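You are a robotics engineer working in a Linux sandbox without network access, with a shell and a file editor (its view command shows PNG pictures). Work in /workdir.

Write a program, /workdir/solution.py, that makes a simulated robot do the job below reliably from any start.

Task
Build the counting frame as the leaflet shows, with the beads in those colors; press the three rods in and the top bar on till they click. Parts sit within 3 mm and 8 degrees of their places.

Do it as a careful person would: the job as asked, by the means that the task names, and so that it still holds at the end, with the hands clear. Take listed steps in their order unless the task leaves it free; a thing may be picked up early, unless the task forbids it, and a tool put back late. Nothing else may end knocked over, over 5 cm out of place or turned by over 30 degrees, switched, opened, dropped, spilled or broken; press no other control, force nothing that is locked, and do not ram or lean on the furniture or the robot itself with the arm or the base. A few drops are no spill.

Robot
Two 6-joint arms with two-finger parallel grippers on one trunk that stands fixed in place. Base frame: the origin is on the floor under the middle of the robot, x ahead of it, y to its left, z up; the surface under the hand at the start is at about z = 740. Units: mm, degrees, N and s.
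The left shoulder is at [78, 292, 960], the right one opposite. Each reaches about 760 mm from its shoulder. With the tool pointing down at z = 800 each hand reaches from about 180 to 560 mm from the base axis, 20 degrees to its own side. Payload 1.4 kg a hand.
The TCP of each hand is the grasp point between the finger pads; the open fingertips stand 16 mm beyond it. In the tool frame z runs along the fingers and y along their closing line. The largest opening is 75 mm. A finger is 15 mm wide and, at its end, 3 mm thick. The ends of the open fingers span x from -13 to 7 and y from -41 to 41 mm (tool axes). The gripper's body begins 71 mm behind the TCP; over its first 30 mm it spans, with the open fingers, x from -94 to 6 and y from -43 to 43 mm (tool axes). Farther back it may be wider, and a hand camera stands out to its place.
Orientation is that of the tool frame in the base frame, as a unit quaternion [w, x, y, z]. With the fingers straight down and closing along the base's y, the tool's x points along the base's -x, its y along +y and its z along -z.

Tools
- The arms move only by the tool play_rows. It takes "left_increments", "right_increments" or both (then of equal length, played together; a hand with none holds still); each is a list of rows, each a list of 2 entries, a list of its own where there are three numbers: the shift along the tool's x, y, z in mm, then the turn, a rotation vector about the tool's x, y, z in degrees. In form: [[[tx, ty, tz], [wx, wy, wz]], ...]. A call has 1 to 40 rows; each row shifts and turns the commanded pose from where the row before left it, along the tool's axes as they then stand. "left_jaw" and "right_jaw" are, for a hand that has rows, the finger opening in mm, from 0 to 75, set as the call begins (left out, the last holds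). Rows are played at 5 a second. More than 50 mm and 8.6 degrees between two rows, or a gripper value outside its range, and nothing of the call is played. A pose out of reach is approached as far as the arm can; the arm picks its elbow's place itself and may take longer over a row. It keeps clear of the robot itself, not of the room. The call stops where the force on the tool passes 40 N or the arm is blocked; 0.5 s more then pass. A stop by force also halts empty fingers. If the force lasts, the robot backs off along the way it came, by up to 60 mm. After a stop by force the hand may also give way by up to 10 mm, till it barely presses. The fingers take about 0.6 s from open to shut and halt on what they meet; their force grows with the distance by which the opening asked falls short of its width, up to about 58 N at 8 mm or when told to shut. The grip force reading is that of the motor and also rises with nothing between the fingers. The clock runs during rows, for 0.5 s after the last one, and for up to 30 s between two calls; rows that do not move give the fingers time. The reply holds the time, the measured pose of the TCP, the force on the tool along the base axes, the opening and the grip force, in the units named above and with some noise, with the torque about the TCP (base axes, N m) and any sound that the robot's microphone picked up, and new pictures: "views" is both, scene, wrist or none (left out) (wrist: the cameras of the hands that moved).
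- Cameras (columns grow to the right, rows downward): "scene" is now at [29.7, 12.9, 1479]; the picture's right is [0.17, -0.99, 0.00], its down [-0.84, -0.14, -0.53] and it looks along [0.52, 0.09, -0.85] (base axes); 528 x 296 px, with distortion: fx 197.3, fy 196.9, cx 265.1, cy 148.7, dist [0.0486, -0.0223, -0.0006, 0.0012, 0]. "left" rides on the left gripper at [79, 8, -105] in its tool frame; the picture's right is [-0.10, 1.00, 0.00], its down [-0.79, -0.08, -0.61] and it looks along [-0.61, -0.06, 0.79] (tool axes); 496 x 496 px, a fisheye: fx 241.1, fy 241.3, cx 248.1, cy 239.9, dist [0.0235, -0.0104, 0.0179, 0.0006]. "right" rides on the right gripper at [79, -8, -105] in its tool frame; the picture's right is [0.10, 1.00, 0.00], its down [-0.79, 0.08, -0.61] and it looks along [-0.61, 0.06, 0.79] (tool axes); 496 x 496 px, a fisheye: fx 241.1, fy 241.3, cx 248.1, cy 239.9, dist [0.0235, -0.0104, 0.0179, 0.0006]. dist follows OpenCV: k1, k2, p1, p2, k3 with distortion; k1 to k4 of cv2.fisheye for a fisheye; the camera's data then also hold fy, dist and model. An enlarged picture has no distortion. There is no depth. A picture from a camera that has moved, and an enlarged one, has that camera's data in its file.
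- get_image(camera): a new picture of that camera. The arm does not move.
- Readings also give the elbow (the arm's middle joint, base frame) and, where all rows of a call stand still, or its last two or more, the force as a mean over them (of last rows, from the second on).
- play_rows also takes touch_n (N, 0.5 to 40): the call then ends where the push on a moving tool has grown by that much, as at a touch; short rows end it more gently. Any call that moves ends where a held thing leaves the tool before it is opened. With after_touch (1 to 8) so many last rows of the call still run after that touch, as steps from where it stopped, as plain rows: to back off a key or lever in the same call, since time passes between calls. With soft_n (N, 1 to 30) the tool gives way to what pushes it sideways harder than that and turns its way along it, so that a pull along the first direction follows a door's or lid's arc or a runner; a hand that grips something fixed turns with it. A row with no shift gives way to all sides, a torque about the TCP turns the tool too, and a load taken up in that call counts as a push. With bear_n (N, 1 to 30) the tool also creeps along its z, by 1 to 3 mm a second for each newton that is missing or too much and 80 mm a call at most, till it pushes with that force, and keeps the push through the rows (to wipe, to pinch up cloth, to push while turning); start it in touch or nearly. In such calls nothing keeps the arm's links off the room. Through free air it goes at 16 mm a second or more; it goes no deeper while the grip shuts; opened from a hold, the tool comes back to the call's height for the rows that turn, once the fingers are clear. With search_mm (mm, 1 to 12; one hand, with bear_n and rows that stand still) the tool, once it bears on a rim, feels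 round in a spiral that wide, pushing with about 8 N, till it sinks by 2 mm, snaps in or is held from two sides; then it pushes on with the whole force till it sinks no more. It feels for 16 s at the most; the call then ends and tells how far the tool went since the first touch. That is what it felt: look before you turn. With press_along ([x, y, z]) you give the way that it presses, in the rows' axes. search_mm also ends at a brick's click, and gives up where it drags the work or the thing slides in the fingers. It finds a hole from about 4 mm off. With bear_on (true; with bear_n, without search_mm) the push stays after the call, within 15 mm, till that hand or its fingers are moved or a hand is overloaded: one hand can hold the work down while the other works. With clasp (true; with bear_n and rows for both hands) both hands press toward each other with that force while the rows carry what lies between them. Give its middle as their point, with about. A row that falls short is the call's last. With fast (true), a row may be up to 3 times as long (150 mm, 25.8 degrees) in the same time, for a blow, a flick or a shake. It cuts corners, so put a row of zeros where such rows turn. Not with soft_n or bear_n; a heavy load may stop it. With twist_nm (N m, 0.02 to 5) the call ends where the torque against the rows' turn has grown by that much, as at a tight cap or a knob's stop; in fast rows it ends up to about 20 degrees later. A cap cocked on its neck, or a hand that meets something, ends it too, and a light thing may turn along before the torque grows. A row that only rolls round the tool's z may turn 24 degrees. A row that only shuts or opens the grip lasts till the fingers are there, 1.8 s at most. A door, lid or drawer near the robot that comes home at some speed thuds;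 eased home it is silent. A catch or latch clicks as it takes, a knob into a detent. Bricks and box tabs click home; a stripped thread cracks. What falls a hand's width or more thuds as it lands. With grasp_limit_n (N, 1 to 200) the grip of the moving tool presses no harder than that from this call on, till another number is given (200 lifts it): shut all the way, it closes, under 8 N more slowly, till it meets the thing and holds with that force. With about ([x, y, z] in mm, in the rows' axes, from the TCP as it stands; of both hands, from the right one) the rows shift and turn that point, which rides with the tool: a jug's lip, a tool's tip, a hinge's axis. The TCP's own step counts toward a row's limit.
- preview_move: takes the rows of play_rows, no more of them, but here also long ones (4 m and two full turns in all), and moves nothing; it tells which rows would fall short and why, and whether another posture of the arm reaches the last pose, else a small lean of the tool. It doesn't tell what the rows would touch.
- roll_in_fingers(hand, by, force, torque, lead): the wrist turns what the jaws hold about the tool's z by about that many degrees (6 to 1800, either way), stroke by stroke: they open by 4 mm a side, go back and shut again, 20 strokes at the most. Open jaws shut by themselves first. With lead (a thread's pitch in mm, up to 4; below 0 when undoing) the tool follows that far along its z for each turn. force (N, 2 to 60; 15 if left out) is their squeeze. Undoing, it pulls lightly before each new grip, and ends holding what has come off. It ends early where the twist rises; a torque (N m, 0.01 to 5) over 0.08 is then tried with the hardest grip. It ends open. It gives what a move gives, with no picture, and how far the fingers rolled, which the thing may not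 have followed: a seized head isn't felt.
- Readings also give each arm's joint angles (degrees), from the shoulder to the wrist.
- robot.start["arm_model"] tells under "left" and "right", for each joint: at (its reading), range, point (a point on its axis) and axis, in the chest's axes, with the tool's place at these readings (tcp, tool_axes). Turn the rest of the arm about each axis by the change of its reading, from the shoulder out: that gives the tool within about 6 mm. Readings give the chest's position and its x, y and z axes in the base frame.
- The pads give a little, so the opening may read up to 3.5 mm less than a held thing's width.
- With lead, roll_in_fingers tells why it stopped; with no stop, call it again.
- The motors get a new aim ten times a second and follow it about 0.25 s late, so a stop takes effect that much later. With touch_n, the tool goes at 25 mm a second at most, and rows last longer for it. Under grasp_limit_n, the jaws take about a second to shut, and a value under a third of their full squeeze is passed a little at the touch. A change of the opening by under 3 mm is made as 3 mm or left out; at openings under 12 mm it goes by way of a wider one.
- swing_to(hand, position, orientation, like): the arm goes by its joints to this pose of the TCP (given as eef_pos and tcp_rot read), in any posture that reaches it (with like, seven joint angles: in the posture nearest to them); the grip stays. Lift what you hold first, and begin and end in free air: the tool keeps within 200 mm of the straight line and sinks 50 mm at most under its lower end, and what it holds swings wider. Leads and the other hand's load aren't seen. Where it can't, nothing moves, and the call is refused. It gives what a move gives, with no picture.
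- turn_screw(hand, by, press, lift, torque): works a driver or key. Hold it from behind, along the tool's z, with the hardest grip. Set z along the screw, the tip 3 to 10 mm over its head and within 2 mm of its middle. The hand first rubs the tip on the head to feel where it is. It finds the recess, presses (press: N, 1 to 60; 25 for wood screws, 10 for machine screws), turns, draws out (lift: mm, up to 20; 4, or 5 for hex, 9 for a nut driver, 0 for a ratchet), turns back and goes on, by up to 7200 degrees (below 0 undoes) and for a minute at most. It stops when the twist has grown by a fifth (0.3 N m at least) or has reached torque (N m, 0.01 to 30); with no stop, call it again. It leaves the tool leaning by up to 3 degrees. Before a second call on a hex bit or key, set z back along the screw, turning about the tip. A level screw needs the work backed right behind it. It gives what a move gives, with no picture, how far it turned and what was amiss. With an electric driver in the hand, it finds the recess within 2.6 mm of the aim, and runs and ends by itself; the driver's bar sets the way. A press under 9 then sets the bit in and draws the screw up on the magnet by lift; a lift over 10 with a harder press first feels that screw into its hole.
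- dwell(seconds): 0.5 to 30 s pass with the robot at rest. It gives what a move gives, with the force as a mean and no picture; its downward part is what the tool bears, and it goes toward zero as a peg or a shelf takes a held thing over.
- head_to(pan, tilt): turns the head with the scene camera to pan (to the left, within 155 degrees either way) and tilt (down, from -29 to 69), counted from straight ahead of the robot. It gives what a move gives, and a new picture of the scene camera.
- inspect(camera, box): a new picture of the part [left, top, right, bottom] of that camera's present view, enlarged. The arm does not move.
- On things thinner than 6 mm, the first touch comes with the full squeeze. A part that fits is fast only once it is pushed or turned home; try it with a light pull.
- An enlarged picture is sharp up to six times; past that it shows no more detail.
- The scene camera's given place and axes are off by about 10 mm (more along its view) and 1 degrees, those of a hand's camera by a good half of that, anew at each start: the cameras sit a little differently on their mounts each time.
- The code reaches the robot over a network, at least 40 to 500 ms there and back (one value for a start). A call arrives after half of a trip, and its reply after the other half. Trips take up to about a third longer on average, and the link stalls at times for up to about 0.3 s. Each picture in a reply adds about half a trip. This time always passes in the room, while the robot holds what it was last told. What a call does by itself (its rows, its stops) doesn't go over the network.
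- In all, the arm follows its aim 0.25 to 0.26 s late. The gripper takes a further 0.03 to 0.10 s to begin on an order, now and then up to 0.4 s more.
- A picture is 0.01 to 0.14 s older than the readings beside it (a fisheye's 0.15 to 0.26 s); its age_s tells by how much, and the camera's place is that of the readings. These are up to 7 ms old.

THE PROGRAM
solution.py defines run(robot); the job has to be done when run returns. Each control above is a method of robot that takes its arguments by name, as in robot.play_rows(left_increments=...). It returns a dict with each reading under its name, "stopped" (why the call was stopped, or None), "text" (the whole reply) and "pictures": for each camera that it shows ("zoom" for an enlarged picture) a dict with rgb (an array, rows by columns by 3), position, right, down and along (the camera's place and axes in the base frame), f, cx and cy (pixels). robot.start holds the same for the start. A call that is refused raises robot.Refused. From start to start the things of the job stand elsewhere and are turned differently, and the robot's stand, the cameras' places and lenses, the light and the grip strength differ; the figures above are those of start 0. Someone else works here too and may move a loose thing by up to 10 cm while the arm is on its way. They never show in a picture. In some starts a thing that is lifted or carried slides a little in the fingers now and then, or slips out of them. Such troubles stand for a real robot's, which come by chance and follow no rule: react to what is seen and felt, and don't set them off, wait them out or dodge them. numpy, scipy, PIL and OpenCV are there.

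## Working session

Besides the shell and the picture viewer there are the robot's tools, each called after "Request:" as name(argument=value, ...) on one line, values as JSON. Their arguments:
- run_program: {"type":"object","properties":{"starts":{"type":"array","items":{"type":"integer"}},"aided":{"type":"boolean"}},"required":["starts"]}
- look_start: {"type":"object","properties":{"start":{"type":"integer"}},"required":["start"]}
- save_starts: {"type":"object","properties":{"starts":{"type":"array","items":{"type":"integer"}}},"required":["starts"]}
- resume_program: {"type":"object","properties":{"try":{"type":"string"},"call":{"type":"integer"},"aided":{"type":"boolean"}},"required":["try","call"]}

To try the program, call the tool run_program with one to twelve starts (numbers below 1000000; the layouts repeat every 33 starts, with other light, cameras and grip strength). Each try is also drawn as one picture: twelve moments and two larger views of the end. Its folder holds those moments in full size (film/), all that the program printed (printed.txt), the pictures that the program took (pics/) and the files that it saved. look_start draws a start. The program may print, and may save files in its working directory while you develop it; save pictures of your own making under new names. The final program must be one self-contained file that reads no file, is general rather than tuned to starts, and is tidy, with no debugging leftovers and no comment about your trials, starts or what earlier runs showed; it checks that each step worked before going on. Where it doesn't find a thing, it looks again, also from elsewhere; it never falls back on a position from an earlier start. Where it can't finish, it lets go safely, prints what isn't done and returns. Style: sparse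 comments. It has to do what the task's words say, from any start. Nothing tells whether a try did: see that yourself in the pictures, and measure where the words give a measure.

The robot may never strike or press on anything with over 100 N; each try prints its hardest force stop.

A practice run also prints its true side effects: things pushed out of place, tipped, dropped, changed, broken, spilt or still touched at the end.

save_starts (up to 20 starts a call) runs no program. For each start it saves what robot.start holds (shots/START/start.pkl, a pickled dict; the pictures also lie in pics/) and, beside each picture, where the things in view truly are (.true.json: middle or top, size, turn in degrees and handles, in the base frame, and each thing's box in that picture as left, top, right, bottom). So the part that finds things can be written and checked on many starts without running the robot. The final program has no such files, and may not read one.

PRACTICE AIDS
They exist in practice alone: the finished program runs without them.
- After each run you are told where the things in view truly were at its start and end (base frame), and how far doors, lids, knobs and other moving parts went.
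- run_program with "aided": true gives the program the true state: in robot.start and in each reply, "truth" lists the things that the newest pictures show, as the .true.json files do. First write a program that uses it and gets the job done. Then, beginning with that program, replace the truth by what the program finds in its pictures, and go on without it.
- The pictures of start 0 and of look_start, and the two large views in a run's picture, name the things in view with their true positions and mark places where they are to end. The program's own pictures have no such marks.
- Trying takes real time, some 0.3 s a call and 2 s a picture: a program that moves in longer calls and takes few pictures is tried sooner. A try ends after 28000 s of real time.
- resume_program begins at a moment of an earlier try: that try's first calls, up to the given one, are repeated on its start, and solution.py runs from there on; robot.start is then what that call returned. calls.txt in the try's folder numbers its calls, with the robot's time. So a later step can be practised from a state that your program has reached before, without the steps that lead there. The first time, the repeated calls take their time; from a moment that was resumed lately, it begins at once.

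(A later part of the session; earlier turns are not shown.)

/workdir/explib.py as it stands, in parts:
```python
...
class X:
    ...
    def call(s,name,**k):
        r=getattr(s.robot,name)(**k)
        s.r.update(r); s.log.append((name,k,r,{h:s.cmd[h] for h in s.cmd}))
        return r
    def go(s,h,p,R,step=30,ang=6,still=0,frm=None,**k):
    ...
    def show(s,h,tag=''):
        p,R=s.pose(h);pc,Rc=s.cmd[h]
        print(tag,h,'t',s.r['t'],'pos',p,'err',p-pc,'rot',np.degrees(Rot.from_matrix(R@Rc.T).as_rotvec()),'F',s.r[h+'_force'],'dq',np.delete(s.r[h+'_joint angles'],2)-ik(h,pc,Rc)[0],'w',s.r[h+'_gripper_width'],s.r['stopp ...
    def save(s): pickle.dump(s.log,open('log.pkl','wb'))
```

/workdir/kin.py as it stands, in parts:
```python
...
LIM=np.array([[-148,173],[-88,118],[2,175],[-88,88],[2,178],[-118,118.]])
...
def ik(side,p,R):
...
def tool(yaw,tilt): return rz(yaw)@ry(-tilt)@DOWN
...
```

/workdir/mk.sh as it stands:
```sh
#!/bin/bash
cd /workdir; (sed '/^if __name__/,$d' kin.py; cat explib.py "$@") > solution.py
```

Request:
run_program(starts=[0])

```text
start 0: the program ran to its end; ended at 68 s after 57 calls; force stops 0; side effects: none; picture: runs/004_start0/film.png
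truly, at the start (base frame, mm): counting frame foot middle [554.0, -1.0, 816.0], turned -83.0 degrees; red bead middle [458.0, 247.0, 748.0], turned 142.0 degrees; red bead middle [476.0, 163.0, 748.0], turned 104.0 degrees; red bead middle [467.0, -234.0, 748.0], turned -144.0 degrees; red bead middle [539.0, 263.0, 748.0], turned -167.0 degrees; blue bead middle [348.0, 266.0, 748.0], turned 99.0 degrees; blue bead middle [368.0, -242.0, 748.0], turned 130.0 degrees; blue bead middle [395.0, 330.0, 748.0], turned 119.0 degrees; blue bead middle [355.0, 166.0, 748.0], turned 140.0 degrees; green bead middle [324.0, 17.0, 748.0], turned 152.0 degrees; green bead middle [415.0, -164.0, 748.0], turned 47.0 degrees; green bead middle [525.0, -238.0, 748.0], turned -179.0 degrees; green bead middle [340.0, -177.0, 748.0], turned 151.0 degrees; yellow bead middle [675.0, -56.0, 748.0], turned -36.0 degrees; yellow bead middle [338.0, 88.0, 748.0], turned -169.0 degrees; yellow bead middle [671.0, 173.0, 748.0], turned 24.0 degrees
truly, at the end (base frame, mm): counting frame foot middle [554.0, -1.0, 816.0], turned -83.0 degrees; red bead middle [458.0, 247.0, 748.0], turned 142.0 degrees; red bead middle [476.0, 163.0, 748.0], turned 104.0 degrees; red bead middle [467.0, -234.0, 748.0], turned -144.0 degrees; red bead middle [539.0, 263.0, 748.0], turned -167.0 degrees; blue bead middle [348.0, 266.0, 748.0], turned 99.0 degrees; blue bead middle [368.0, -242.0, 748.0], turned 130.0 degrees; blue bead middle [395.0, 330.0, 748.0], turned 119.0 degrees; blue bead middle [355.0, 166.0, 748.0], turned 140.0 degrees; green bead middle [324.0, 17.0, 748.0], turned 152.0 degrees; green bead middle [415.0, -164.0, 748.0], turned 47.0 degrees; green bead middle [525.0,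 -238.0, 748.0], turned -179.0 degrees; green bead middle [340.0, -177.0, 748.0], turned 151.0 degrees; yellow bead middle [675.0, -56.0, 748.0], turned -36.0 degrees; yellow bead middle [338.0, 88.0, 748.0], turned -169.0 degrees; yellow bead middle [671.0, 173.0, 748.0], turned 24.0 degrees
by 143.0 mm and 0.0 degrees; no clear posture reaches the last pose from here)
t: 63.9
left_eef_pos: [280.7, 180.1, 1007.6]
left_tcp_rot: [0.0, 0.0, 1.0, -0.005]
left_force: [1.0, 0.6, -1.1]
left_mean force: [-0.31, -0.07, -0.13]
left_moment: [0.01, 0.02, 0.0]
left_gripper_width: 74.9
left_gripper_force: 0.0
left_joint angles: [24.1, 4.0, 0.0, 94.1, 81.6, 89.5, 24.1]
left_elbow: [95.1, 284.2, 1222.9]
right_eef_pos: [378.9, -199.2, 896.8]
right_tcp_rot: [0.081, -0.172, 0.982, 0.011]
right_force: [1.5, 1.2, 0.0]
right_mean force: [2.09, 1.18, 0.09]
right_moment: [-0.01, 0.02, -0.02]
right_gripper_width: 30.4
right_gripper_force: 0.2
right_joint angles: [17.9, 16.9, 0.0, 103.4, 50.3, 90.1, -2.0]
right_elbow: [152.0, -269.9, 1213.1]
right joints allow a turn about the tool's z of: [120.0, -120.0]
chest position: [0.0, -0.0, 959.9]
chest axes: [[1.0, 0.0, 0.0], [0.0, 1.0, 0.0], [0.0, 0.0, 1.0]]
head pan, tilt: [9.7, 58.1]
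t: 65.9
left_eef_pos: [280.7, 180.1, 1007.6]
left_tcp_rot: [0.0, 0.0, 1.0, -0.005]
left_force: [0.3, -0.1, -0.1]
left_mean force: [-0.27, 0.08, 0.06]
left_moment: [0.0, 0.03, -0.01]
left_gripper_width: 74.9
left_gripper_force: 0.1
left_joint angles: [24.1, 4.0, 0.0, 94.1, 81.6, 89.5, 24.1]
left_elbow: [95.1, 284.2, 1222.9]
right_eef_pos: [378.9, -199.2, 896.8]
right_tcp_rot: [0.081, -0.172, 0.982, 0.011]
right_force: [2.4, 1.2, -0.7]
right_mean force: [2.47, 1.35, 0.27]
right_moment: [-0.03, 0.01, -0.03]
right_gripper_width: 0.0
right_gripper_force: 41.6
right_joint angles: [17.9, 16.9, 0.0, 103.4, 50.3, 90.1, -2.0]
right_elbow: [152.0, -269.9, 1213.1]
right joints allow a turn about the tool's z of: [120.0, -120.0]
chest position: [0.0, -0.0, 959.9]
chest axes: [[1.0, 0.0, 0.0], [0.0, 1.0, 0.0], [0.0, 0.0, 1.0]]
head pan, tilt: [9.7, 58.1]
t: 67.5
left_eef_pos: [280.7, 180.1, 1007.6]
left_tcp_rot: [0.0, 0.0, 1.0, -0.005]
left_force: [-0.2, -0.5, -0.3]
left_moment: [0.01, -0.03, -0.01]
left_gripper_width: 74.9
left_gripper_force: 0.0
left_joint angles: [24.1, 4.0, 0.0, 94.1, 81.6, 89.5, 24.1]
left_elbow: [95.1, 284.2, 1222.9]
right_eef_pos: [378.9, -199.2, 896.8]
right_tcp_rot: [0.081, -0.172, 0.982, 0.011]
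right_force: [2.8, 1.9, 0.4]
right_moment: [-0.06, 0.01, -0.01]
right_gripper_width: 0.0
right_gripper_force: 41.2
right_joint angles: [17.9, 16.9, 0.0, 103.4, 50.3, 90.1, -2.0]
right_elbow: [152.0, -269.9, 1213.1]
chest position: [0.0, -0.0, 959.9]
chest axes: [[1.0, 0.0, 0.0], [0.0, 1.0, 0.0], [0.0, 0.0, 1.0]]
head pan, tilt: [0.1, 59.9]
```

```bash
cd /workdir; d=$(ls -d runs/* | tail -1); ls $d; cut -c1-230 $d/printed.txt
```

```text
calls.txt
film
film.png
log.pkl
pics
printed.txt
solution.py
 right t 3.1 pos [ 373.9 -203.3  901. ] err [-6.1 -3.3  1. ] rot [0.1 0.5 0.1] F [-3.6, -1.3, -1.2] dq [-0.4 -1.1  1.2  0.3 -0.4 -0.4] w 74.9 
t: 3.1
left_eef_pos: [280.7, 180.1, 1007.6]
left_tcp_rot: [0.0, 0.0, 1.0, -0.005]
left_force: [0.1, 0.2, -0.8]
left_mean force: [-0.04, 0.34, -0.16]
left_moment: [-0.01, -0.01, -0.04]
left_gripper_width: 74.9
left_gripper_force: 0.0
left_joint angles: [24.1, 4.0, 0.0, 94.1, 81.6, 89.5, 24.1]
left_elbow: [95.1, 284.2, 1222.9]
right_eef_pos: [373.9, -203.3, 901.0]
right_tcp_rot: [0.082, -0.174, 0.981, 0.017]
right_force: [-3.6, -1.3, -1.2]
right_mean force: [-3.85, -1.5, -0.91]
right_moment: [0.03, 0.04, 0.05]
right_gripper_width: 74.9
right_gripper_force: 0.2
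right_joint angles: [17.1, 15.2, 0.0, 104.5, 50.7, 89.2, -2.9]
right_elbow: [145.0, -274.0, 1215.1]
right joints allow a turn about the tool's z of: [120.0, -120.0]
chest position: [0.0, -0.0, 959.9]
chest axes: [[1.0, 0.0, 0.0], [0.0, 1.0, 0.0], [0.0, 0.0, 1.0]]
head pan, tilt: [9.7, 58.1]
still right t 4.5 pos [ 373.9 -203.3  901. ] err [-6.1 -3.3  1. ] rot [0.1 0.5 0.1] F [-3.0, -1.1, -1.2] dq [-0.4 -1.1  1.2  0.3 -0.4 -0.4] w 74.9 
still right t 5.9 pos [ 373.9 -203.3  901. ] err [-6.1 -3.3  1. ] rot [0.1 0.5 0.1] F [-2.6, -2.3, -0.4] dq [-0.4 -1.1  1.2  0.3 -0.4 -0.4] w 74.9 
still right t 7.3 pos [ 373.9 -203.3  901. ] err [-6.1 -3.3  1. ] rot [0.1 0.5 0.1] F [-2.9, -1.2, -0.6] dq [-0.4 -1.1  1.2  0.3 -0.4 -0.4] w 74.9 
dwell right t 11.1 pos [ 373.9 -203.3  901. ] err [-6.1 -3.3  1. ] rot [0.1 0.5 0.1] F [-2.8, -2.0, 0.0] dq [-0.4 -1.1  1.2  0.3 -0.4 -0.4] w 74.9 
ax0 1 right t 12.2 pos [ 376.1 -202.6  901.4] err [-5.4 -2.6  1.4] rot [0.2 0.2 0.1] F [-2.7, -1.3, -1.2] dq [-0.3 -1.   1.1  0.2 -0.3 -0.3] w 74.9 
ax0 1 right t 13.2 pos [ 379.1 -202.   901.2] err [-3.9 -2.   1.2] rot [0.3 0.1 0.1] F [-3.3, -2.1, 0.4] dq [-0.2 -0.8  0.9  0.2 -0.3 -0.3] w 74.9 
ax0 1 right t 14.2 pos [ 380.8 -201.2  900.9] err [-3.7 -1.2  0.9] rot [0.3 0.1 0.1] F [-2.5, -2.2, 0.0] dq [-0.1 -0.7  0.8  0.1 -0.3 -0.2] w 74.9 
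ax0 1 right t 15.2 pos [ 382.8 -200.8  900.8] err [-3.2 -0.8  0.8] rot [0.3 0.1 0.1] F [-4.3, -1.8, -1.9] dq [-0.1 -0.7  0.8 -0.  -0.3 -0.1] w 74.9 
ax0 1 right t 16.2 pos [ 384.7 -200.4  901.2] err [-2.8 -0.4  1.2] rot [ 0.3 -0.1  0.1] F [-2.9, -2.1, -0.7] dq [-0.  -0.7  0.7 -0.1 -0.3 -0. ] w 74.9 
ax0 1 right t 17.2 pos [ 387.2 -200.   901.9] err [-1.8  0.   1.9] rot [ 0.4 -0.2  0. ] F [-3.1, -1.1, -0.1] dq [-0.  -0.6  0.5 -0.  -0.3 -0.1] w 74.9 
ax0 -1 right t 18.2 pos [ 387.1 -199.7  901.8] err [-0.4  0.3  1.8] rot [ 0.4 -0.2  0. ] F [-0.5, 0.0, 0.5] dq [-0.  -0.3  0.1  0.1 -0.3 -0. ] w 74.9 
ax0 -1 right t 19.2 pos [ 387.  -199.9  901.9] err [1.  0.1 1.9] rot [ 0.4 -0.2  0. ] F [2.5, 0.1, 1.1] dq [-0.2 -0.1 -0.2  0.1 -0.3 -0.2] w 74.9 
ax0 -1 right t 20.2 pos [ 386.3 -199.8  901.1] err [1.8 0.2 1.1] rot [0.3 0.  0. ] F [2.3, 0.7, 1.3] dq [-0.2  0.2 -0.5  0.2 -0.3 -0.2] w 74.9 
ax0 -1 right t 21.3 pos [ 384.3 -200.1  899.8] err [ 1.3 -0.1 -0.2] rot [0.2 0.2 0.1] F [2.2, -0.3, 0.9] dq [-0.2  0.5 -0.5  0.3 -0.3 -0.3] w 74.9 
ax0 -1 right t 22.3 pos [ 382.6 -200.4  898.5] err [ 1.1 -0.4 -1.5] rot [0.1 0.6 0.1] F [3.8, 0.8, 0.9] dq [-0.3  0.8 -0.6  0.3 -0.3 -0.3] w 74.9 
ax0 -1 right t 23.3 pos [ 381.  -200.3  898.2] err [ 1.  -0.3 -1.8] rot [0.1 0.7 0.1] F [3.5, -0.9, 0.9] dq [-0.3  0.9 -0.7  0.4 -0.4 -0.3] w 74.9 
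ax1 1 right t 24.3 pos [ 380.  -198.9  898. ] err [ 0.  -0.4 -2. ] rot [0.1 0.7 0.1] F [3.4, -0.3, 0.6] dq [-0.2  0.7 -0.4  0.3 -0.3 -0.2] w 74.9 
ax1 1 right t 25.3 pos [ 379.9 -198.4  898. ] err [-0.1 -1.4 -2. ] rot [0.1 0.7 0.1] F [2.0, -0.3, -0.3] dq [-0.3  0.6 -0.3  0.3 -0.3 -0.5] w 74.9 
ax1 1 right t 26.3 pos [ 379.6 -197.1  897.8] err [-0.4 -1.6 -2.2] rot [0.1 0.7 0.1] F [2.7, -0.4, 0.2] dq [-0.4  0.5 -0.1  0.4 -0.4 -0.5] w 74.9 
ax1 1 right t 27.4 pos [ 379.1 -195.4  898.1] err [-0.9 -1.4 -1.9] rot [0.1 0.7 0.1] F [-0.2, -0.7, -0.2] dq [-0.3  0.4 -0.   0.3 -0.3 -0.4] w 74.9 
ax1 1 right t 28.4 pos [ 378.7 -194.2  898. ] err [-1.3 -1.7 -2. ] rot [0.1 0.7 0.1] F [0.7, -0.7, -0.9] dq [-0.3  0.3  0.1  0.3 -0.4 -0.4] w 74.9 
ax1 1 right t 29.4 pos [ 378.  -192.3  898.2] err [-2.  -1.3 -1.8] rot [0.1 0.7 0.1] F [-1.6, -0.6, -0.7] dq [-0.3  0.2  0.2  0.3 -0.3 -0.4] w 74.9 
ax1 -1 right t 30.4 pos [ 378.1 -192.8  898.2] err [-1.9 -0.3 -1.8] rot [0.1 0.7 0.1] F [0.6, -0.8, 0.6] dq [-0.1  0.3  0.1  0.3 -0.4 -0.1] w 74.9 
ax1 -1 right t 31.4 pos [ 378.5 -193.6  898. ] err [-1.5  0.4 -2. ] rot [0.1 0.7 0. ] F [1.1, 0.7, -0.2] dq [ 0.   0.4 -0.   0.2 -0.3  0.1] w 74.9 
ax1 -1 right t 32.4 pos [ 379.1 -193.8  898. ] err [-0.9  1.7 -2. ] rot [0.1 0.6 0. ] F [2.3, 0.9, 0.7] dq [ 0.1  0.5 -0.1  0.2 -0.3  0.2] w 74.9 
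ax1 -1 right t 33.4 pos [ 379.3 -195.4  897.8] err [-0.7  1.6 -2.2] rot [0.1 0.6 0. ] F [1.9, 0.3, -0.8] dq [ 0.2  0.6 -0.3  0.2 -0.2  0.1] w 74.9 
ax1 -1 right t 34.4 pos [ 379.4 -195.8  897.8] err [-0.6  2.7 -2.2] rot [0.  0.6 0. ] F [3.2, 1.0, 0.8] dq [ 0.4  0.7 -0.4  0.2 -0.2  0.4] w 74.9 
ax1 -1 right t 35.4 pos [ 379.5 -198.   898.1] err [-0.5  2.  -1.9] rot [0.  0.6 0. ] F [5.1, 2.7, -0.1] dq [ 0.2  0.7 -0.4  0.2 -0.2  0.3] w 74.9 
ax2 1 right t 36.4 pos [ 379.3 -198.1  898. ] err [-0.7  1.9 -3.5] rot [0.  0.6 0. ] F [0.4, 0.8, -0.7] dq [ 0.2  0.8 -0.2 -0.1 -0.2  0.3] w 74.9 
ax2 1 right t 37.5 pos [ 379.1 -198.3  898.1] err [-0.9  1.7 -4.9] rot [-0.   0.7  0. ] F [0.2, -0.7, -2.5] dq [ 0.2  0.8  0.1 -0.2 -0.2  0.3] w 74.9 
ax2 1 right t 38.5 pos [ 377.9 -198.5  898.3] err [-2.1  1.5 -6.2] rot [-0.1  0.9  0. ] F [-2.0, -0.4, -2.4] dq [ 0.2  0.8  0.3 -0.3 -0.2  0.3] w 74.9 
ax2 1 right t 39.5 pos [ 377.6 -198.6  899.7] err [-2.4  1.4 -6.3] rot [-0.1  0.9  0. ] F [-3.4, 0.3, -0.7] dq [ 0.2  0.8  0.5 -0.4 -0.2  0.3] w 74.9 
ax2 1 right t 40.5 pos [ 377.4 -198.5  901.2] err [-2.6  1.5 -6.3] rot [-0.1  0.9  0. ] F [0.8, -0.3, -0.7] dq [ 0.3  0.8  0.5 -0.4 -0.2  0.3] w 74.9 
ax2 1 right t 41.5 pos [ 377.7 -198.5  902.2] err [-2.3  1.5 -6.8] rot [-0.2  1.  -0. ] F [-0.1, 0.9, -2.1] dq [ 0.2  0.9  0.5 -0.3 -0.2  0.3] w 74.9 
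ax2 -1 right t 42.5 pos [ 377.7 -198.6  902.1] err [-2.3  1.4 -5.4] rot [-0.2  1.  -0. ] F [-0.2, 0.4, -1.8] dq [ 0.2  0.8  0.3 -0.1 -0.2  0.2] w 74.9 
ax2 -1 right t 43.5 pos [ 378.2 -198.4  902.1] err [-1.8  1.6 -3.9] rot [-0.1  0.9  0. ] F [1.7, 0.6, -0.7] dq [ 0.2  0.7  0.1  0.1 -0.2  0.2] w 74.9 
ax2 -1 right t 44.5 pos [ 378.5 -198.5  902.2] err [-1.5  1.5 -2.3] rot [-0.   0.7  0. ] F [1.7, 0.8, 0.9] dq [ 0.2  0.6 -0.2  0.4 -0.2  0.2] w 74.9 
ax2 -1 right t 45.6 pos [ 379.9 -198.2  901.6] err [-0.1  1.8 -1.4] rot [0.  0.4 0. ] F [2.4, 1.5, 0.8] dq [ 0.2  0.5 -0.3  0.3 -0.2  0.3] w 74.9 
ax2 -1 right t 46.6 pos [ 379.6 -198.9  900.8] err [-0.4  1.1 -0.7] rot [0.  0.4 0. ] F [0.6, 0.6, 0.3] dq [ 0.1  0.5 -0.4  0.4 -0.2  0.2] w 74.9 
ax2 -1 right t 47.6 pos [ 381.1 -198.3  900.3] err [1.1 1.7 0.3] rot [0.2 0.1 0. ] F [1.7, 0.8, 0.7] dq [ 0.1  0.4 -0.5  0.2 -0.2  0.2] w 74.9 
[0, 0, -50] right t 48.8 pos [ 381.  -198.2  853.9] err [1.  1.8 3.9] rot [ 0.3 -0.5  0. ] F [1.2, 0.5, 1.3] dq [ 0.2 -0.6 -0.2  0.2 -0.1  0.2] w 74.9 
still right t 50.0 pos [ 381.3 -198.4  853.9] err [1.3 1.6 3.9] rot [ 0.3 -0.7  0. ] F [0.0, 0.5, 1.0] dq [ 0.1 -0.6 -0.2  0.1 -0.2  0.2] w 74.9 
[0, 0, 50] right t 51.3 pos [ 377.6 -200.4  892.3] err [-2.4 -0.4 -7.7] rot [-0.   0.8  0. ] F [-0.4, 0.1, -2.3] dq [ 0.   0.6  1.1 -0.9 -0.2 -0. ] w 74.9 
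still right t 52.5 pos [ 377.5 -200.4  892.3] err [-2.5 -0.4 -7.7] rot [-0.   0.8  0. ] F [-0.2, -0.1, -0.9] dq [ 0.   0.6  1.1 -0.9 -0.2 -0. ] w 74.9 
[50, 0, 0] right t 53.7 pos [ 427.5 -201.6  900.4] err [-2.5 -1.6  0.4] rot [-0.1 -0.3 -0. ] F [-4.7, -0.7, -1.4] dq [-0.1 -0.9  1.1 -0.5  0.2  0. ] w 74.9 
still right t 55.0 pos [ 427.6 -201.6  900.4] err [-2.4 -1.6  0.4] rot [-0.1 -0.3 -0.1] F [-4.6, 0.3, -0.4] dq [-0.1 -0.9  1.1 -0.6  0.2  0. ] w 74.9 
[-50, 0, 0] right t 56.2 pos [ 382.  -203.2  896.3] err [ 2.  -3.2 -3.7] rot [-0.1  0.4  0.1] F [3.8, 0.2, 0.1] dq [-0.6  0.8 -0.1 -0.3 -0.1 -0.7] w 74.9 
still right t 57.4 pos [ 381.9 -203.2  896.2] err [ 1.9 -3.2 -3.8] rot [-0.1  0.4  0.1] F [3.6, -0.1, 0.6] dq [-0.6  0.8 -0.1 -0.2 -0.2 -0.7] w 74.9 
[0, 50, 0] right t 58.6 pos [ 377.2 -153.3  898.4] err [-2.8 -3.3 -1.6] rot [ 0.3 -0.1  0.1] F [-5.0, -2.9, -2.0] dq [-0.4 -0.9  1.6 -0.9 -0.4 -0.4] w 74.9 
still right t 59.8 pos [ 377.7 -152.8  898.4] err [-2.3 -2.8 -1.6] rot [ 0.3 -0.1  0.1] F [-4.0, -2.6, -0.7] dq [-0.4 -0.7  1.4 -0.8 -0.4 -0.4] w 74.9 
[0, -50, 0] right t 61.0 pos [ 379.3 -198.3  897.8] err [-0.7  1.7 -2.2] rot [-0.6  0.5 -0.2] F [4.1, 1.7, -0.3] dq [ 0.4  0.6 -0.2  0.2  0.5  0.5] w 74.9 
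still right t 62.2 pos [ 379.7 -198.7  897.5] err [-0.3  1.3 -2.5] rot [-0.5  0.3 -0. ] F [2.7, 1.0, 0.7] dq [ 0.4  0.6 -0.2  0.1  0.5  0.5] w 74.9 
right hand would fall short: row 1 (row 1: joint 4 at its end (1 is at the shoulder); short by 143.0 mm and 0.0 degrees; no clear posture reaches the last pose from here)
t: 63.9
left_eef_pos: [280.7, 180.1, 1007.6]
left_tcp_rot: [0.0, 0.0, 1.0, -0.005]
left_force: [1.0, 0.6, -1.1]
left_mean force: [-0.31, -0.07, -0.13]
left_moment: [0.01, 0.02, 0.0]
left_gripper_width: 74.9
left_gripper_force: 0.0
left_joint angles: [24.1, 4.0, 0.0, 94.1, 81.6, 89.5, 24.1]
left_elbow: [95.1, 284.2, 1222.9]
right_eef_pos: [378.9, -199.2, 896.8]
right_tcp_rot: [0.081, -0.172, 0.982, 0.011]
right_force: [1.5, 1.2, 0.0]
right_mean force: [2.09, 1.18, 0.09]
right_moment: [-0.01, 0.02, -0.02]
right_gripper_width: 30.4
right_gripper_force: 0.2
right_joint angles: [17.9, 16.9, 0.0, 103.4, 50.3, 90.1, -2.0]
right_elbow: [152.0, -269.9, 1213.1]
right joints allow a turn about the tool's z of: [120.0, -120.0]
chest position: [0.0, -0.0, 959.9]
chest axes: [[1.0, 0.0, 0.0], [0.0, 1.0, 0.0], [0.0, 0.0, 1.0]]
head pan, tilt: [9.7, 58.1]
t: 65.9
left_eef_pos: [280.7, 180.1, 1007.6]
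left_tcp_rot: [0.0, 0.0, 1.0, -0.005]
left_force: [0.3, -0.1, -0.1]
left_mean force: [-0.27, 0.08, 0.06]
left_moment: [0.0, 0.03, -0.01]
left_gripper_width: 74.9
left_gripper_force: 0.1
left_joint angles: [24.1, 4.0, 0.0, 94.1, 81.6, 89.5, 24.1]
left_elbow: [95.1, 284.2, 1222.9]
right_eef_pos: [378.9, -199.2, 896.8]
right_tcp_rot: [0.081, -0.172, 0.982, 0.011]
right_force: [2.4, 1.2, -0.7]
right_mean force: [2.47, 1.35, 0.27]
right_moment: [-0.03, 0.01, -0.03]
right_gripper_width: 0.0
right_gripper_force: 41.6
right_joint angles: [17.9, 16.9, 0.0, 103.4, 50.3, 90.1, -2.0]
right_elbow: [152.0, -269.9, 1213.1]
right joints allow a turn about the tool's z of: [120.0, -120.0]
chest position: [0.0, -0.0, 959.9]
chest axes: [[1.0, 0.0, 0.0], [0.0, 1.0, 0.0], [0.0, 0.0, 1.0]]
head pan, tilt: [9.7, 58.1]
t: 67.5
left_eef_pos: [280.7, 180.1, 1007.6]
left_tcp_rot: [0.0, 0.0, 1.0, -0.005]
left_force: [-0.2, -0.5, -0.3]
left_moment: [0.01, -0.03, -0.01]
left_gripper_width: 74.9
left_gripper_force: 0.0
left_joint angles: [24.1, 4.0, 0.0, 94.1, 81.6, 89.5, 24.1]
left_elbow: [95.1, 284.2, 1222.9]
right_eef_pos: [378.9, -199.2, 896.8]
right_tcp_rot: [0.081, -0.172, 0.982, 0.011]
right_force: [2.8, 1.9, 0.4]
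right_moment: [-0.06, 0.01, -0.01]
right_gripper_width: 0.0
right_gripper_force: 41.2
right_joint angles: [17.9, 16.9, 0.0, 103.4, 50.3, 90.1, -2.0]
right_elbow: [152.0, -269.9, 1213.1]
chest position: [0.0, -0.0, 959.9]
chest axes: [[1.0, 0.0, 0.0], [0.0, 1.0, 0.0], [0.0, 0.0, 1.0]]
head pan, tilt: [0.1, 59.9]
```

```bash
cd /workdir; d=$(ls -d runs/* | tail -1); ls $d/pics; python3 -c "
import cv2,numpy as np,glob
f=sorted(glob.glob('$d/pics/*right.png'))
ims=[cv2.resize(cv2.imread(x),None,fx=1.7,fy=1.7,interpolation=cv2.INTER_CUBIC) for x in f[1:]]
cv2.imwrite('/workdir/tmp/m.png',np.hstack(ims))
"
```

```text
000_left.json
000_left.png
000_right.json
000_right.png
000_scene.json
000_scene.png
066_right.json
066_right.png
068_right.json
068_right.png
069_scene.json
069_scene.png
```

View /workdir/tmp/m.png

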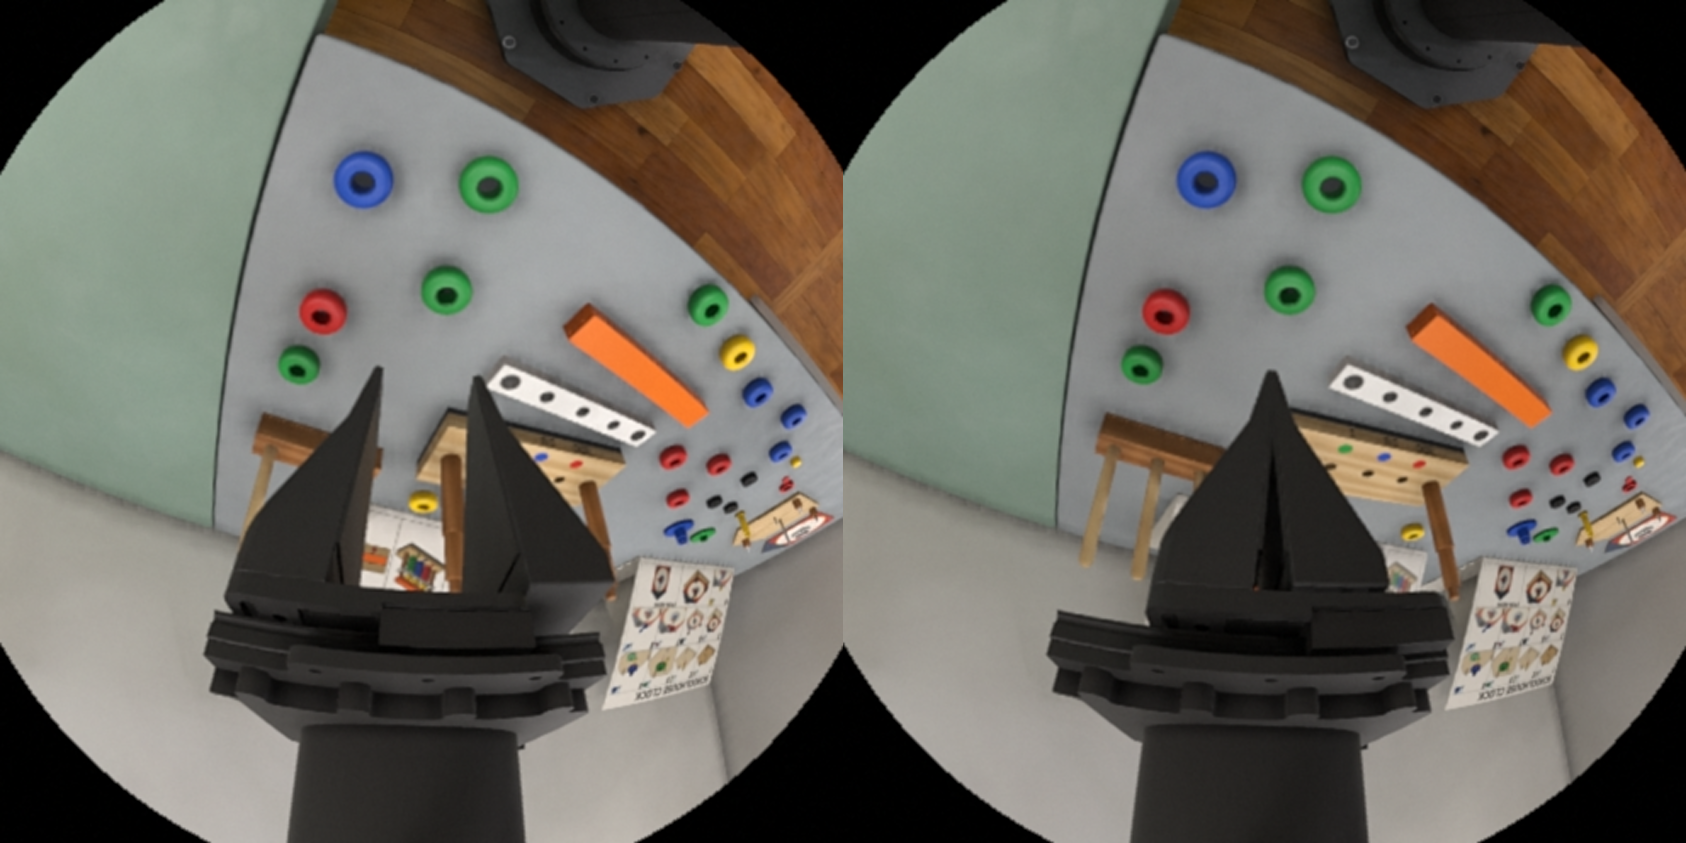

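```bash
cd /workdir; cat >> explib.py <<'E'
def project(pic,P):
    d=np.atleast_2d(P)-pic['position']; c=d@np.array([pic['right'],pic['down'],pic['along']]).T
    m=pic.get('model')
    if m=='fisheye':
        r=np.hypot(c[:,0],c[:,1])+1e-9; t=np.arctan2(r,c[:,2]); k=pic['dist']
        u=c[:,:2]*(t*(1+k[0]*t**2+k[1]*t**4+k[2]*t**6+k[3]*t**8)/r)[:,None]
    else:
        u=c[:,:2]/c[:,2:]
        if m=='radial':
            k=pic['dist']; r2=(u**2).sum(1)[:,None]; u=u*(1+k[0]*r2+k[1]*r2**2)
    return u*[pic['f'],pic.get('fy',pic['f'])]+[pic['cx'],pic['cy']]
def zoom(x,cam,pic,P,half):
    u,v=project(pic,np.array(P,float))[0]; H,W=pic['rgb'].shape[:2]; hw=half*W/H
    u=np.clip(u,hw,W-hw); v=np.clip(v,half,H-half)
    return x.call('inspect',camera=cam,box=[int(u-hw),int(v-half),int(u+hw),int(v+half)])
E
cat > e2.py <<'E'
def run(robot):
    x=X(robot)
    x.go('left',[250,420,1000],tool(20,0))
    h='right'
    x.call('head_to',pan=0,tilt=45)
    base=tool(90,90)
    x.go(h,[330,-200,1100],tool(45,45))
    for roll,jaw in((-45,75),(45,75),(45,0)):
        R=Rot.from_rotvec([0,np.radians(roll),0]).as_matrix()@base
        p=np.array([330,20,1170])
        print(ik(h,p,R))
        r=x.go(h,p,R,right_jaw=jaw,views='scene',still=3); x.show(h)
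        zoom(x,'scene',r['pictures']['scene'],p-R[:,2]*90,55)
    x.go(h,[330,-200,1100],tool(45,45),right_jaw=75)
    x.go(h,[350,-250,1000],tool(0,0))
    x.call('head_to',pan=0,tilt=60)
    rng=np.random.default_rng(0)
    for h,s in(('right',-1),('left',1)):
        n=0
        while n<22:
            p=np.array([rng.uniform(300,520),s*rng.uniform(-30,280),rng.uniform(850,980)])
            if p[0]>420: p[2]=max(p[2],950)
            R=tool(-s*rng.uniform(-30,90),rng.uniform(-10,35))
            q,sl=ik(h,p,R)
            if sl<15 or (np.abs(q-LIM.mean(1))>(LIM[:,1]-LIM[:,0])/2-5).any(): continue
            n+=1
            if p[2]<950 or x.cmd[h][0][2]<950:
                pm=(p+x.cmd[h][0])/2; pm[2]=950; x.go(h,pm,x.cmd[h][1])
            r=x.go(h,p,R,views='wrist',still=2)
            if r['stopped']: x.show(h)
        x.go(h,[300,s*300,1000],tool(0,0))
        if h=='right':
            for p,R,ts in(([430,-60,940],tool(20,20),[([554,-1,800],120),([460,-10,750],90),([400,0,750],90)]),([540,-200,940],tool(10,25),[([610,-190,810],110),([467,-234,748],41)]),
                          ([420,-170,820],tool(0,25),[([467,-234,748],41),([415,-164,748],41),([525,-238,748],41),([554,-60,800],120),([460,-60,750],70),([400,-40,750],70),([610,-190,810],100)])):
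                r=x.go(h,p,R,views='wrist',still=2)
                for P,half in ts: zoom(x,h,r['pictures'][h],P,half)
            x.go(h,[300,-300,1000],tool(0,0))
    x.save()
E
./mk.sh e2.py
```

```text
(no output)
```

Request:
run_program(starts=[0])

```text
start 0: the program ran to its end; ended at 226 s after 99 calls; force stops 0; side effects: none; picture: runs/005_start0/film.png
truly, at the start (base frame, mm): counting frame foot middle [554.0, -1.0, 816.0], turned -83.0 degrees; red bead middle [458.0, 247.0, 748.0], turned 142.0 degrees; red bead middle [476.0, 163.0, 748.0], turned 104.0 degrees; red bead middle [467.0, -234.0, 748.0], turned -144.0 degrees; red bead middle [539.0, 263.0, 748.0], turned -167.0 degrees; blue bead middle [348.0, 266.0, 748.0], turned 99.0 degrees; blue bead middle [368.0, -242.0, 748.0], turned 130.0 degrees; blue bead middle [395.0, 330.0, 748.0], turned 119.0 degrees; blue bead middle [355.0, 166.0, 748.0], turned 140.0 degrees; green bead middle [324.0, 17.0, 748.0], turned 152.0 degrees; green bead middle [415.0, -164.0, 748.0], turned 47.0 degrees; green bead middle [525.0, -238.0, 748.0], turned -179.0 degrees; green bead middle [340.0, -177.0, 748.0], turned 151.0 degrees; yellow bead middle [675.0, -56.0, 748.0], turned -36.0 degrees; yellow bead middle [338.0, 88.0, 748.0], turned -169.0 degrees; yellow bead middle [671.0, 173.0, 748.0], turned 24.0 degrees
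truly, at the end (base frame, mm): counting frame foot middle [554.0, -1.0, 816.0], turned -83.0 degrees; red bead middle [458.0, 247.0, 748.0], turned 142.0 degrees; red bead middle [476.0, 163.0, 748.0], turned 104.0 degrees; red bead middle [467.0, -234.0, 748.0], turned -144.0 degrees; red bead middle [539.0, 263.0, 748.0], turned -167.0 degrees; blue bead middle [348.0, 266.0, 748.0], turned 99.0 degrees; blue bead middle [368.0, -242.0, 748.0], turned 130.0 degrees; blue bead middle [395.0, 330.0, 748.0], turned 119.0 degrees; blue bead middle [355.0, 166.0, 748.0], turned 140.0 degrees; green bead middle [324.0, 17.0, 748.0], turned 152.0 degrees; green bead middle [415.0, -164.0, 748.0], turned 47.0 degrees; green bead middle [525.0, -238.0, 748.0], turned -179.0 degrees; green bead middle [340.0, -177.0, 748.0], turned 151.0 degrees; yellow bead middle [675.0, -56.0, 748.0], turned -36.0 degrees; yellow bead middle [338.0, 88.0, 748.0], turned -169.0 degrees; yellow bead middle [671.0, 173.0, 748.0], turned 24.0 degrees
(array([ 32.8, -13.5, 120.8, -17.3,  32.8, -45. ]), np.float64(209.224268042397))
 right t 11.5 pos [ 330.2   18.7 1167.8] err [ 0.2 -1.3 -2.2] rot [-0.1  0.7 -0.6] F [-0.7, -0.8, -0.4] dq [-0.1 -0.3  0.5  0.1  0.4  0.5] w 74.9 
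(array([ 27. ,  -1.5, 110.5, -18.9,  27. ,  45. ]), np.float64(173.1563301181526))
 right t 16.8 pos [ 327.7   20.  1168.8] err [-2.3  0.  -1.2] rot [-0.2 -0.5  0.2] F [-2.6, -1.1, -1.7] dq [ 0.2 -0.5  0.4  0.3  0.1 -0.9] w 74.9 
(array([ 27. ,  -1.5, 110.5, -18.9,  27. ,  45. ]), np.float64(173.1563301181526))
 right t 19.4 pos [ 328.2   20.1 1168.5] err [-1.8  0.1 -1.5] rot [-0.2 -0.4  0.1] F [-2.0, -0.6, -2.5] dq [ 0.2 -0.4  0.3  0.3  0.1 -0.9] w 0.0
```

```bash
cd /workdir; d=$(ls -d runs/* | tail -1); ls $d/pics/*zoom.png; cat > mont.py <<'E'
import sys,cv2,numpy as np
# mont.py cols scale files...
cols=int(sys.argv[1]);sc=float(sys.argv[2]);fs=sys.argv[3:]
ims=[]
for f in fs:
    i=cv2.imread(f); i=cv2.resize(i,None,fx=sc,fy=sc,interpolation=cv2.INTER_CUBIC if sc>1 else cv2.INTER_AREA)
    cv2.putText(i,f.split('/')[-1][:-4],(3,14),0,.5,(255,0,255),1); ims.append(i)
H=max(i.shape[0] for i in ims);W=max(i.shape[1] for i in ims)
rows=(len(ims)+cols-1)//cols
m=np.zeros((rows*H,cols*W,3),np.uint8)
for k,i in enumerate(ims): m[k//cols*H:k//cols*H+i.shape[0],k%cols*W:k%cols*W+i.shape[1]]=i
cv2.imwrite('/workdir/tmp/m.png',m)
E
python3 mont.py 2 1.6 $(ls $d/pics/*zoom.png | head -3)
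```

```text
runs/005_start0/pics/005_zoom.png
runs/005_start0/pics/007_zoom.png
runs/005_start0/pics/009_zoom.png
runs/005_start0/pics/061_zoom.png
runs/005_start0/pics/062_zoom.png
runs/005_start0/pics/063_zoom.png
runs/005_start0/pics/066_zoom.png
runs/005_start0/pics/067_zoom.png
runs/005_start0/pics/069_zoom.png
runs/005_start0/pics/070_zoom.png
runs/005_start0/pics/071_zoom.png
runs/005_start0/pics/072_zoom.png
runs/005_start0/pics/073_zoom.png
runs/005_start0/pics/074_zoom.png
runs/005_start0/pics/075_zoom.png
```

View /workdir/tmp/m.png

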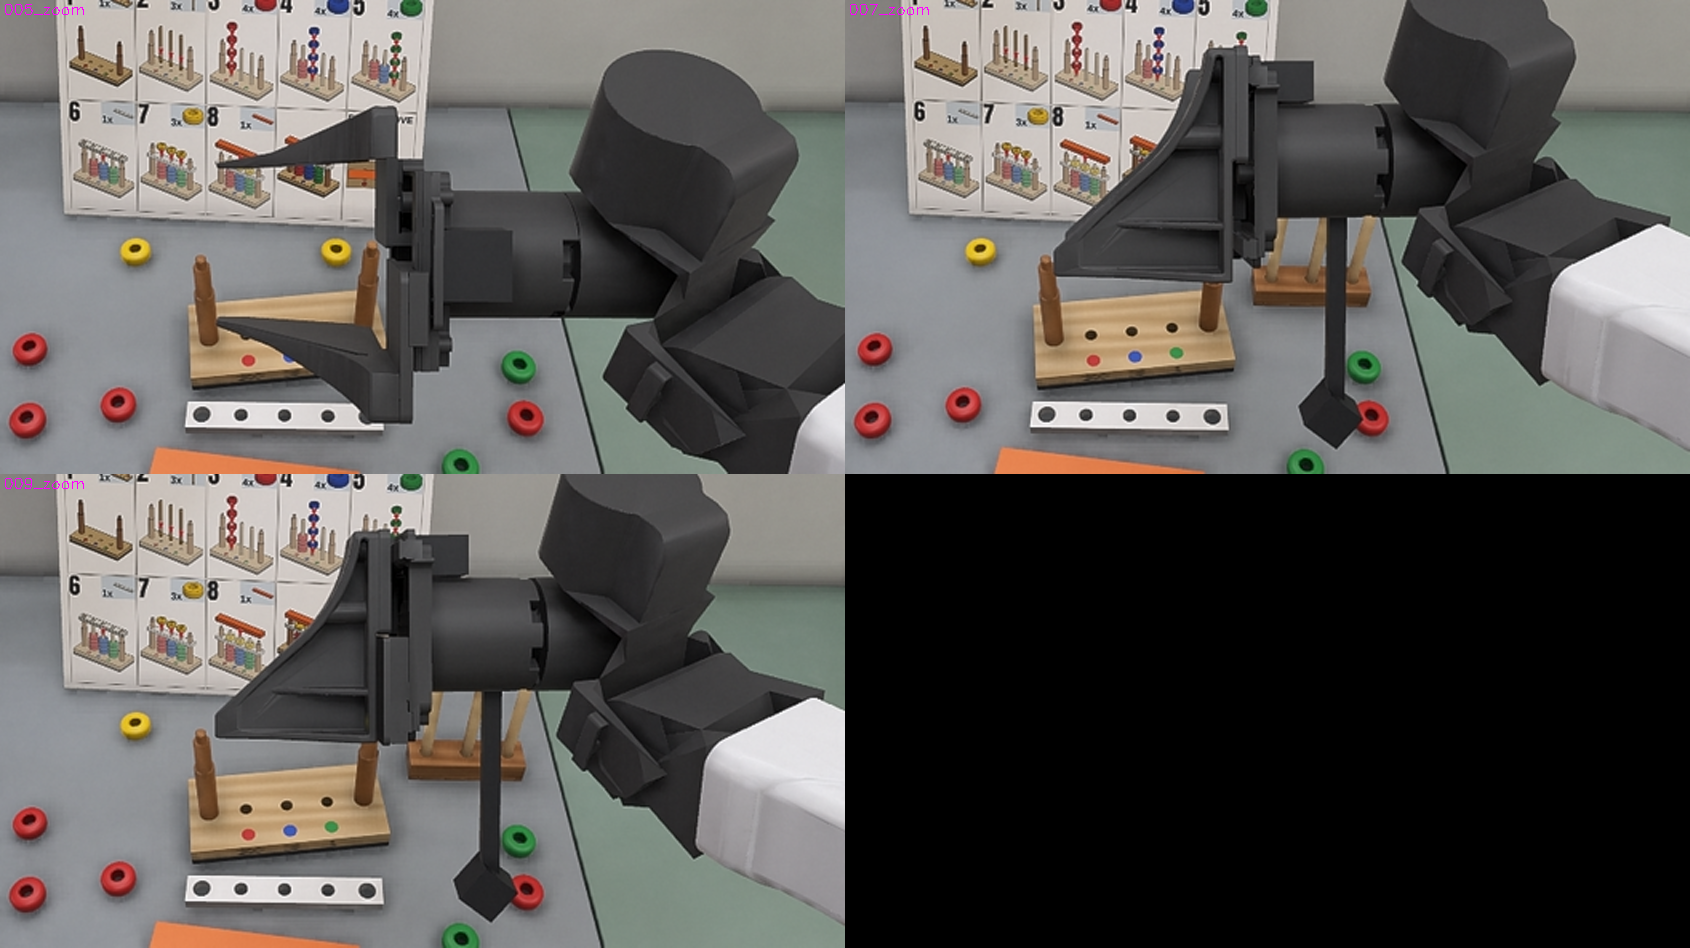

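```bash
cd /workdir; d=$(ls -d runs/* | tail -1); python3 mont.py 4 0.85 $(ls $d/pics/*zoom.png | tail -12)
```

```text
(no output)
```

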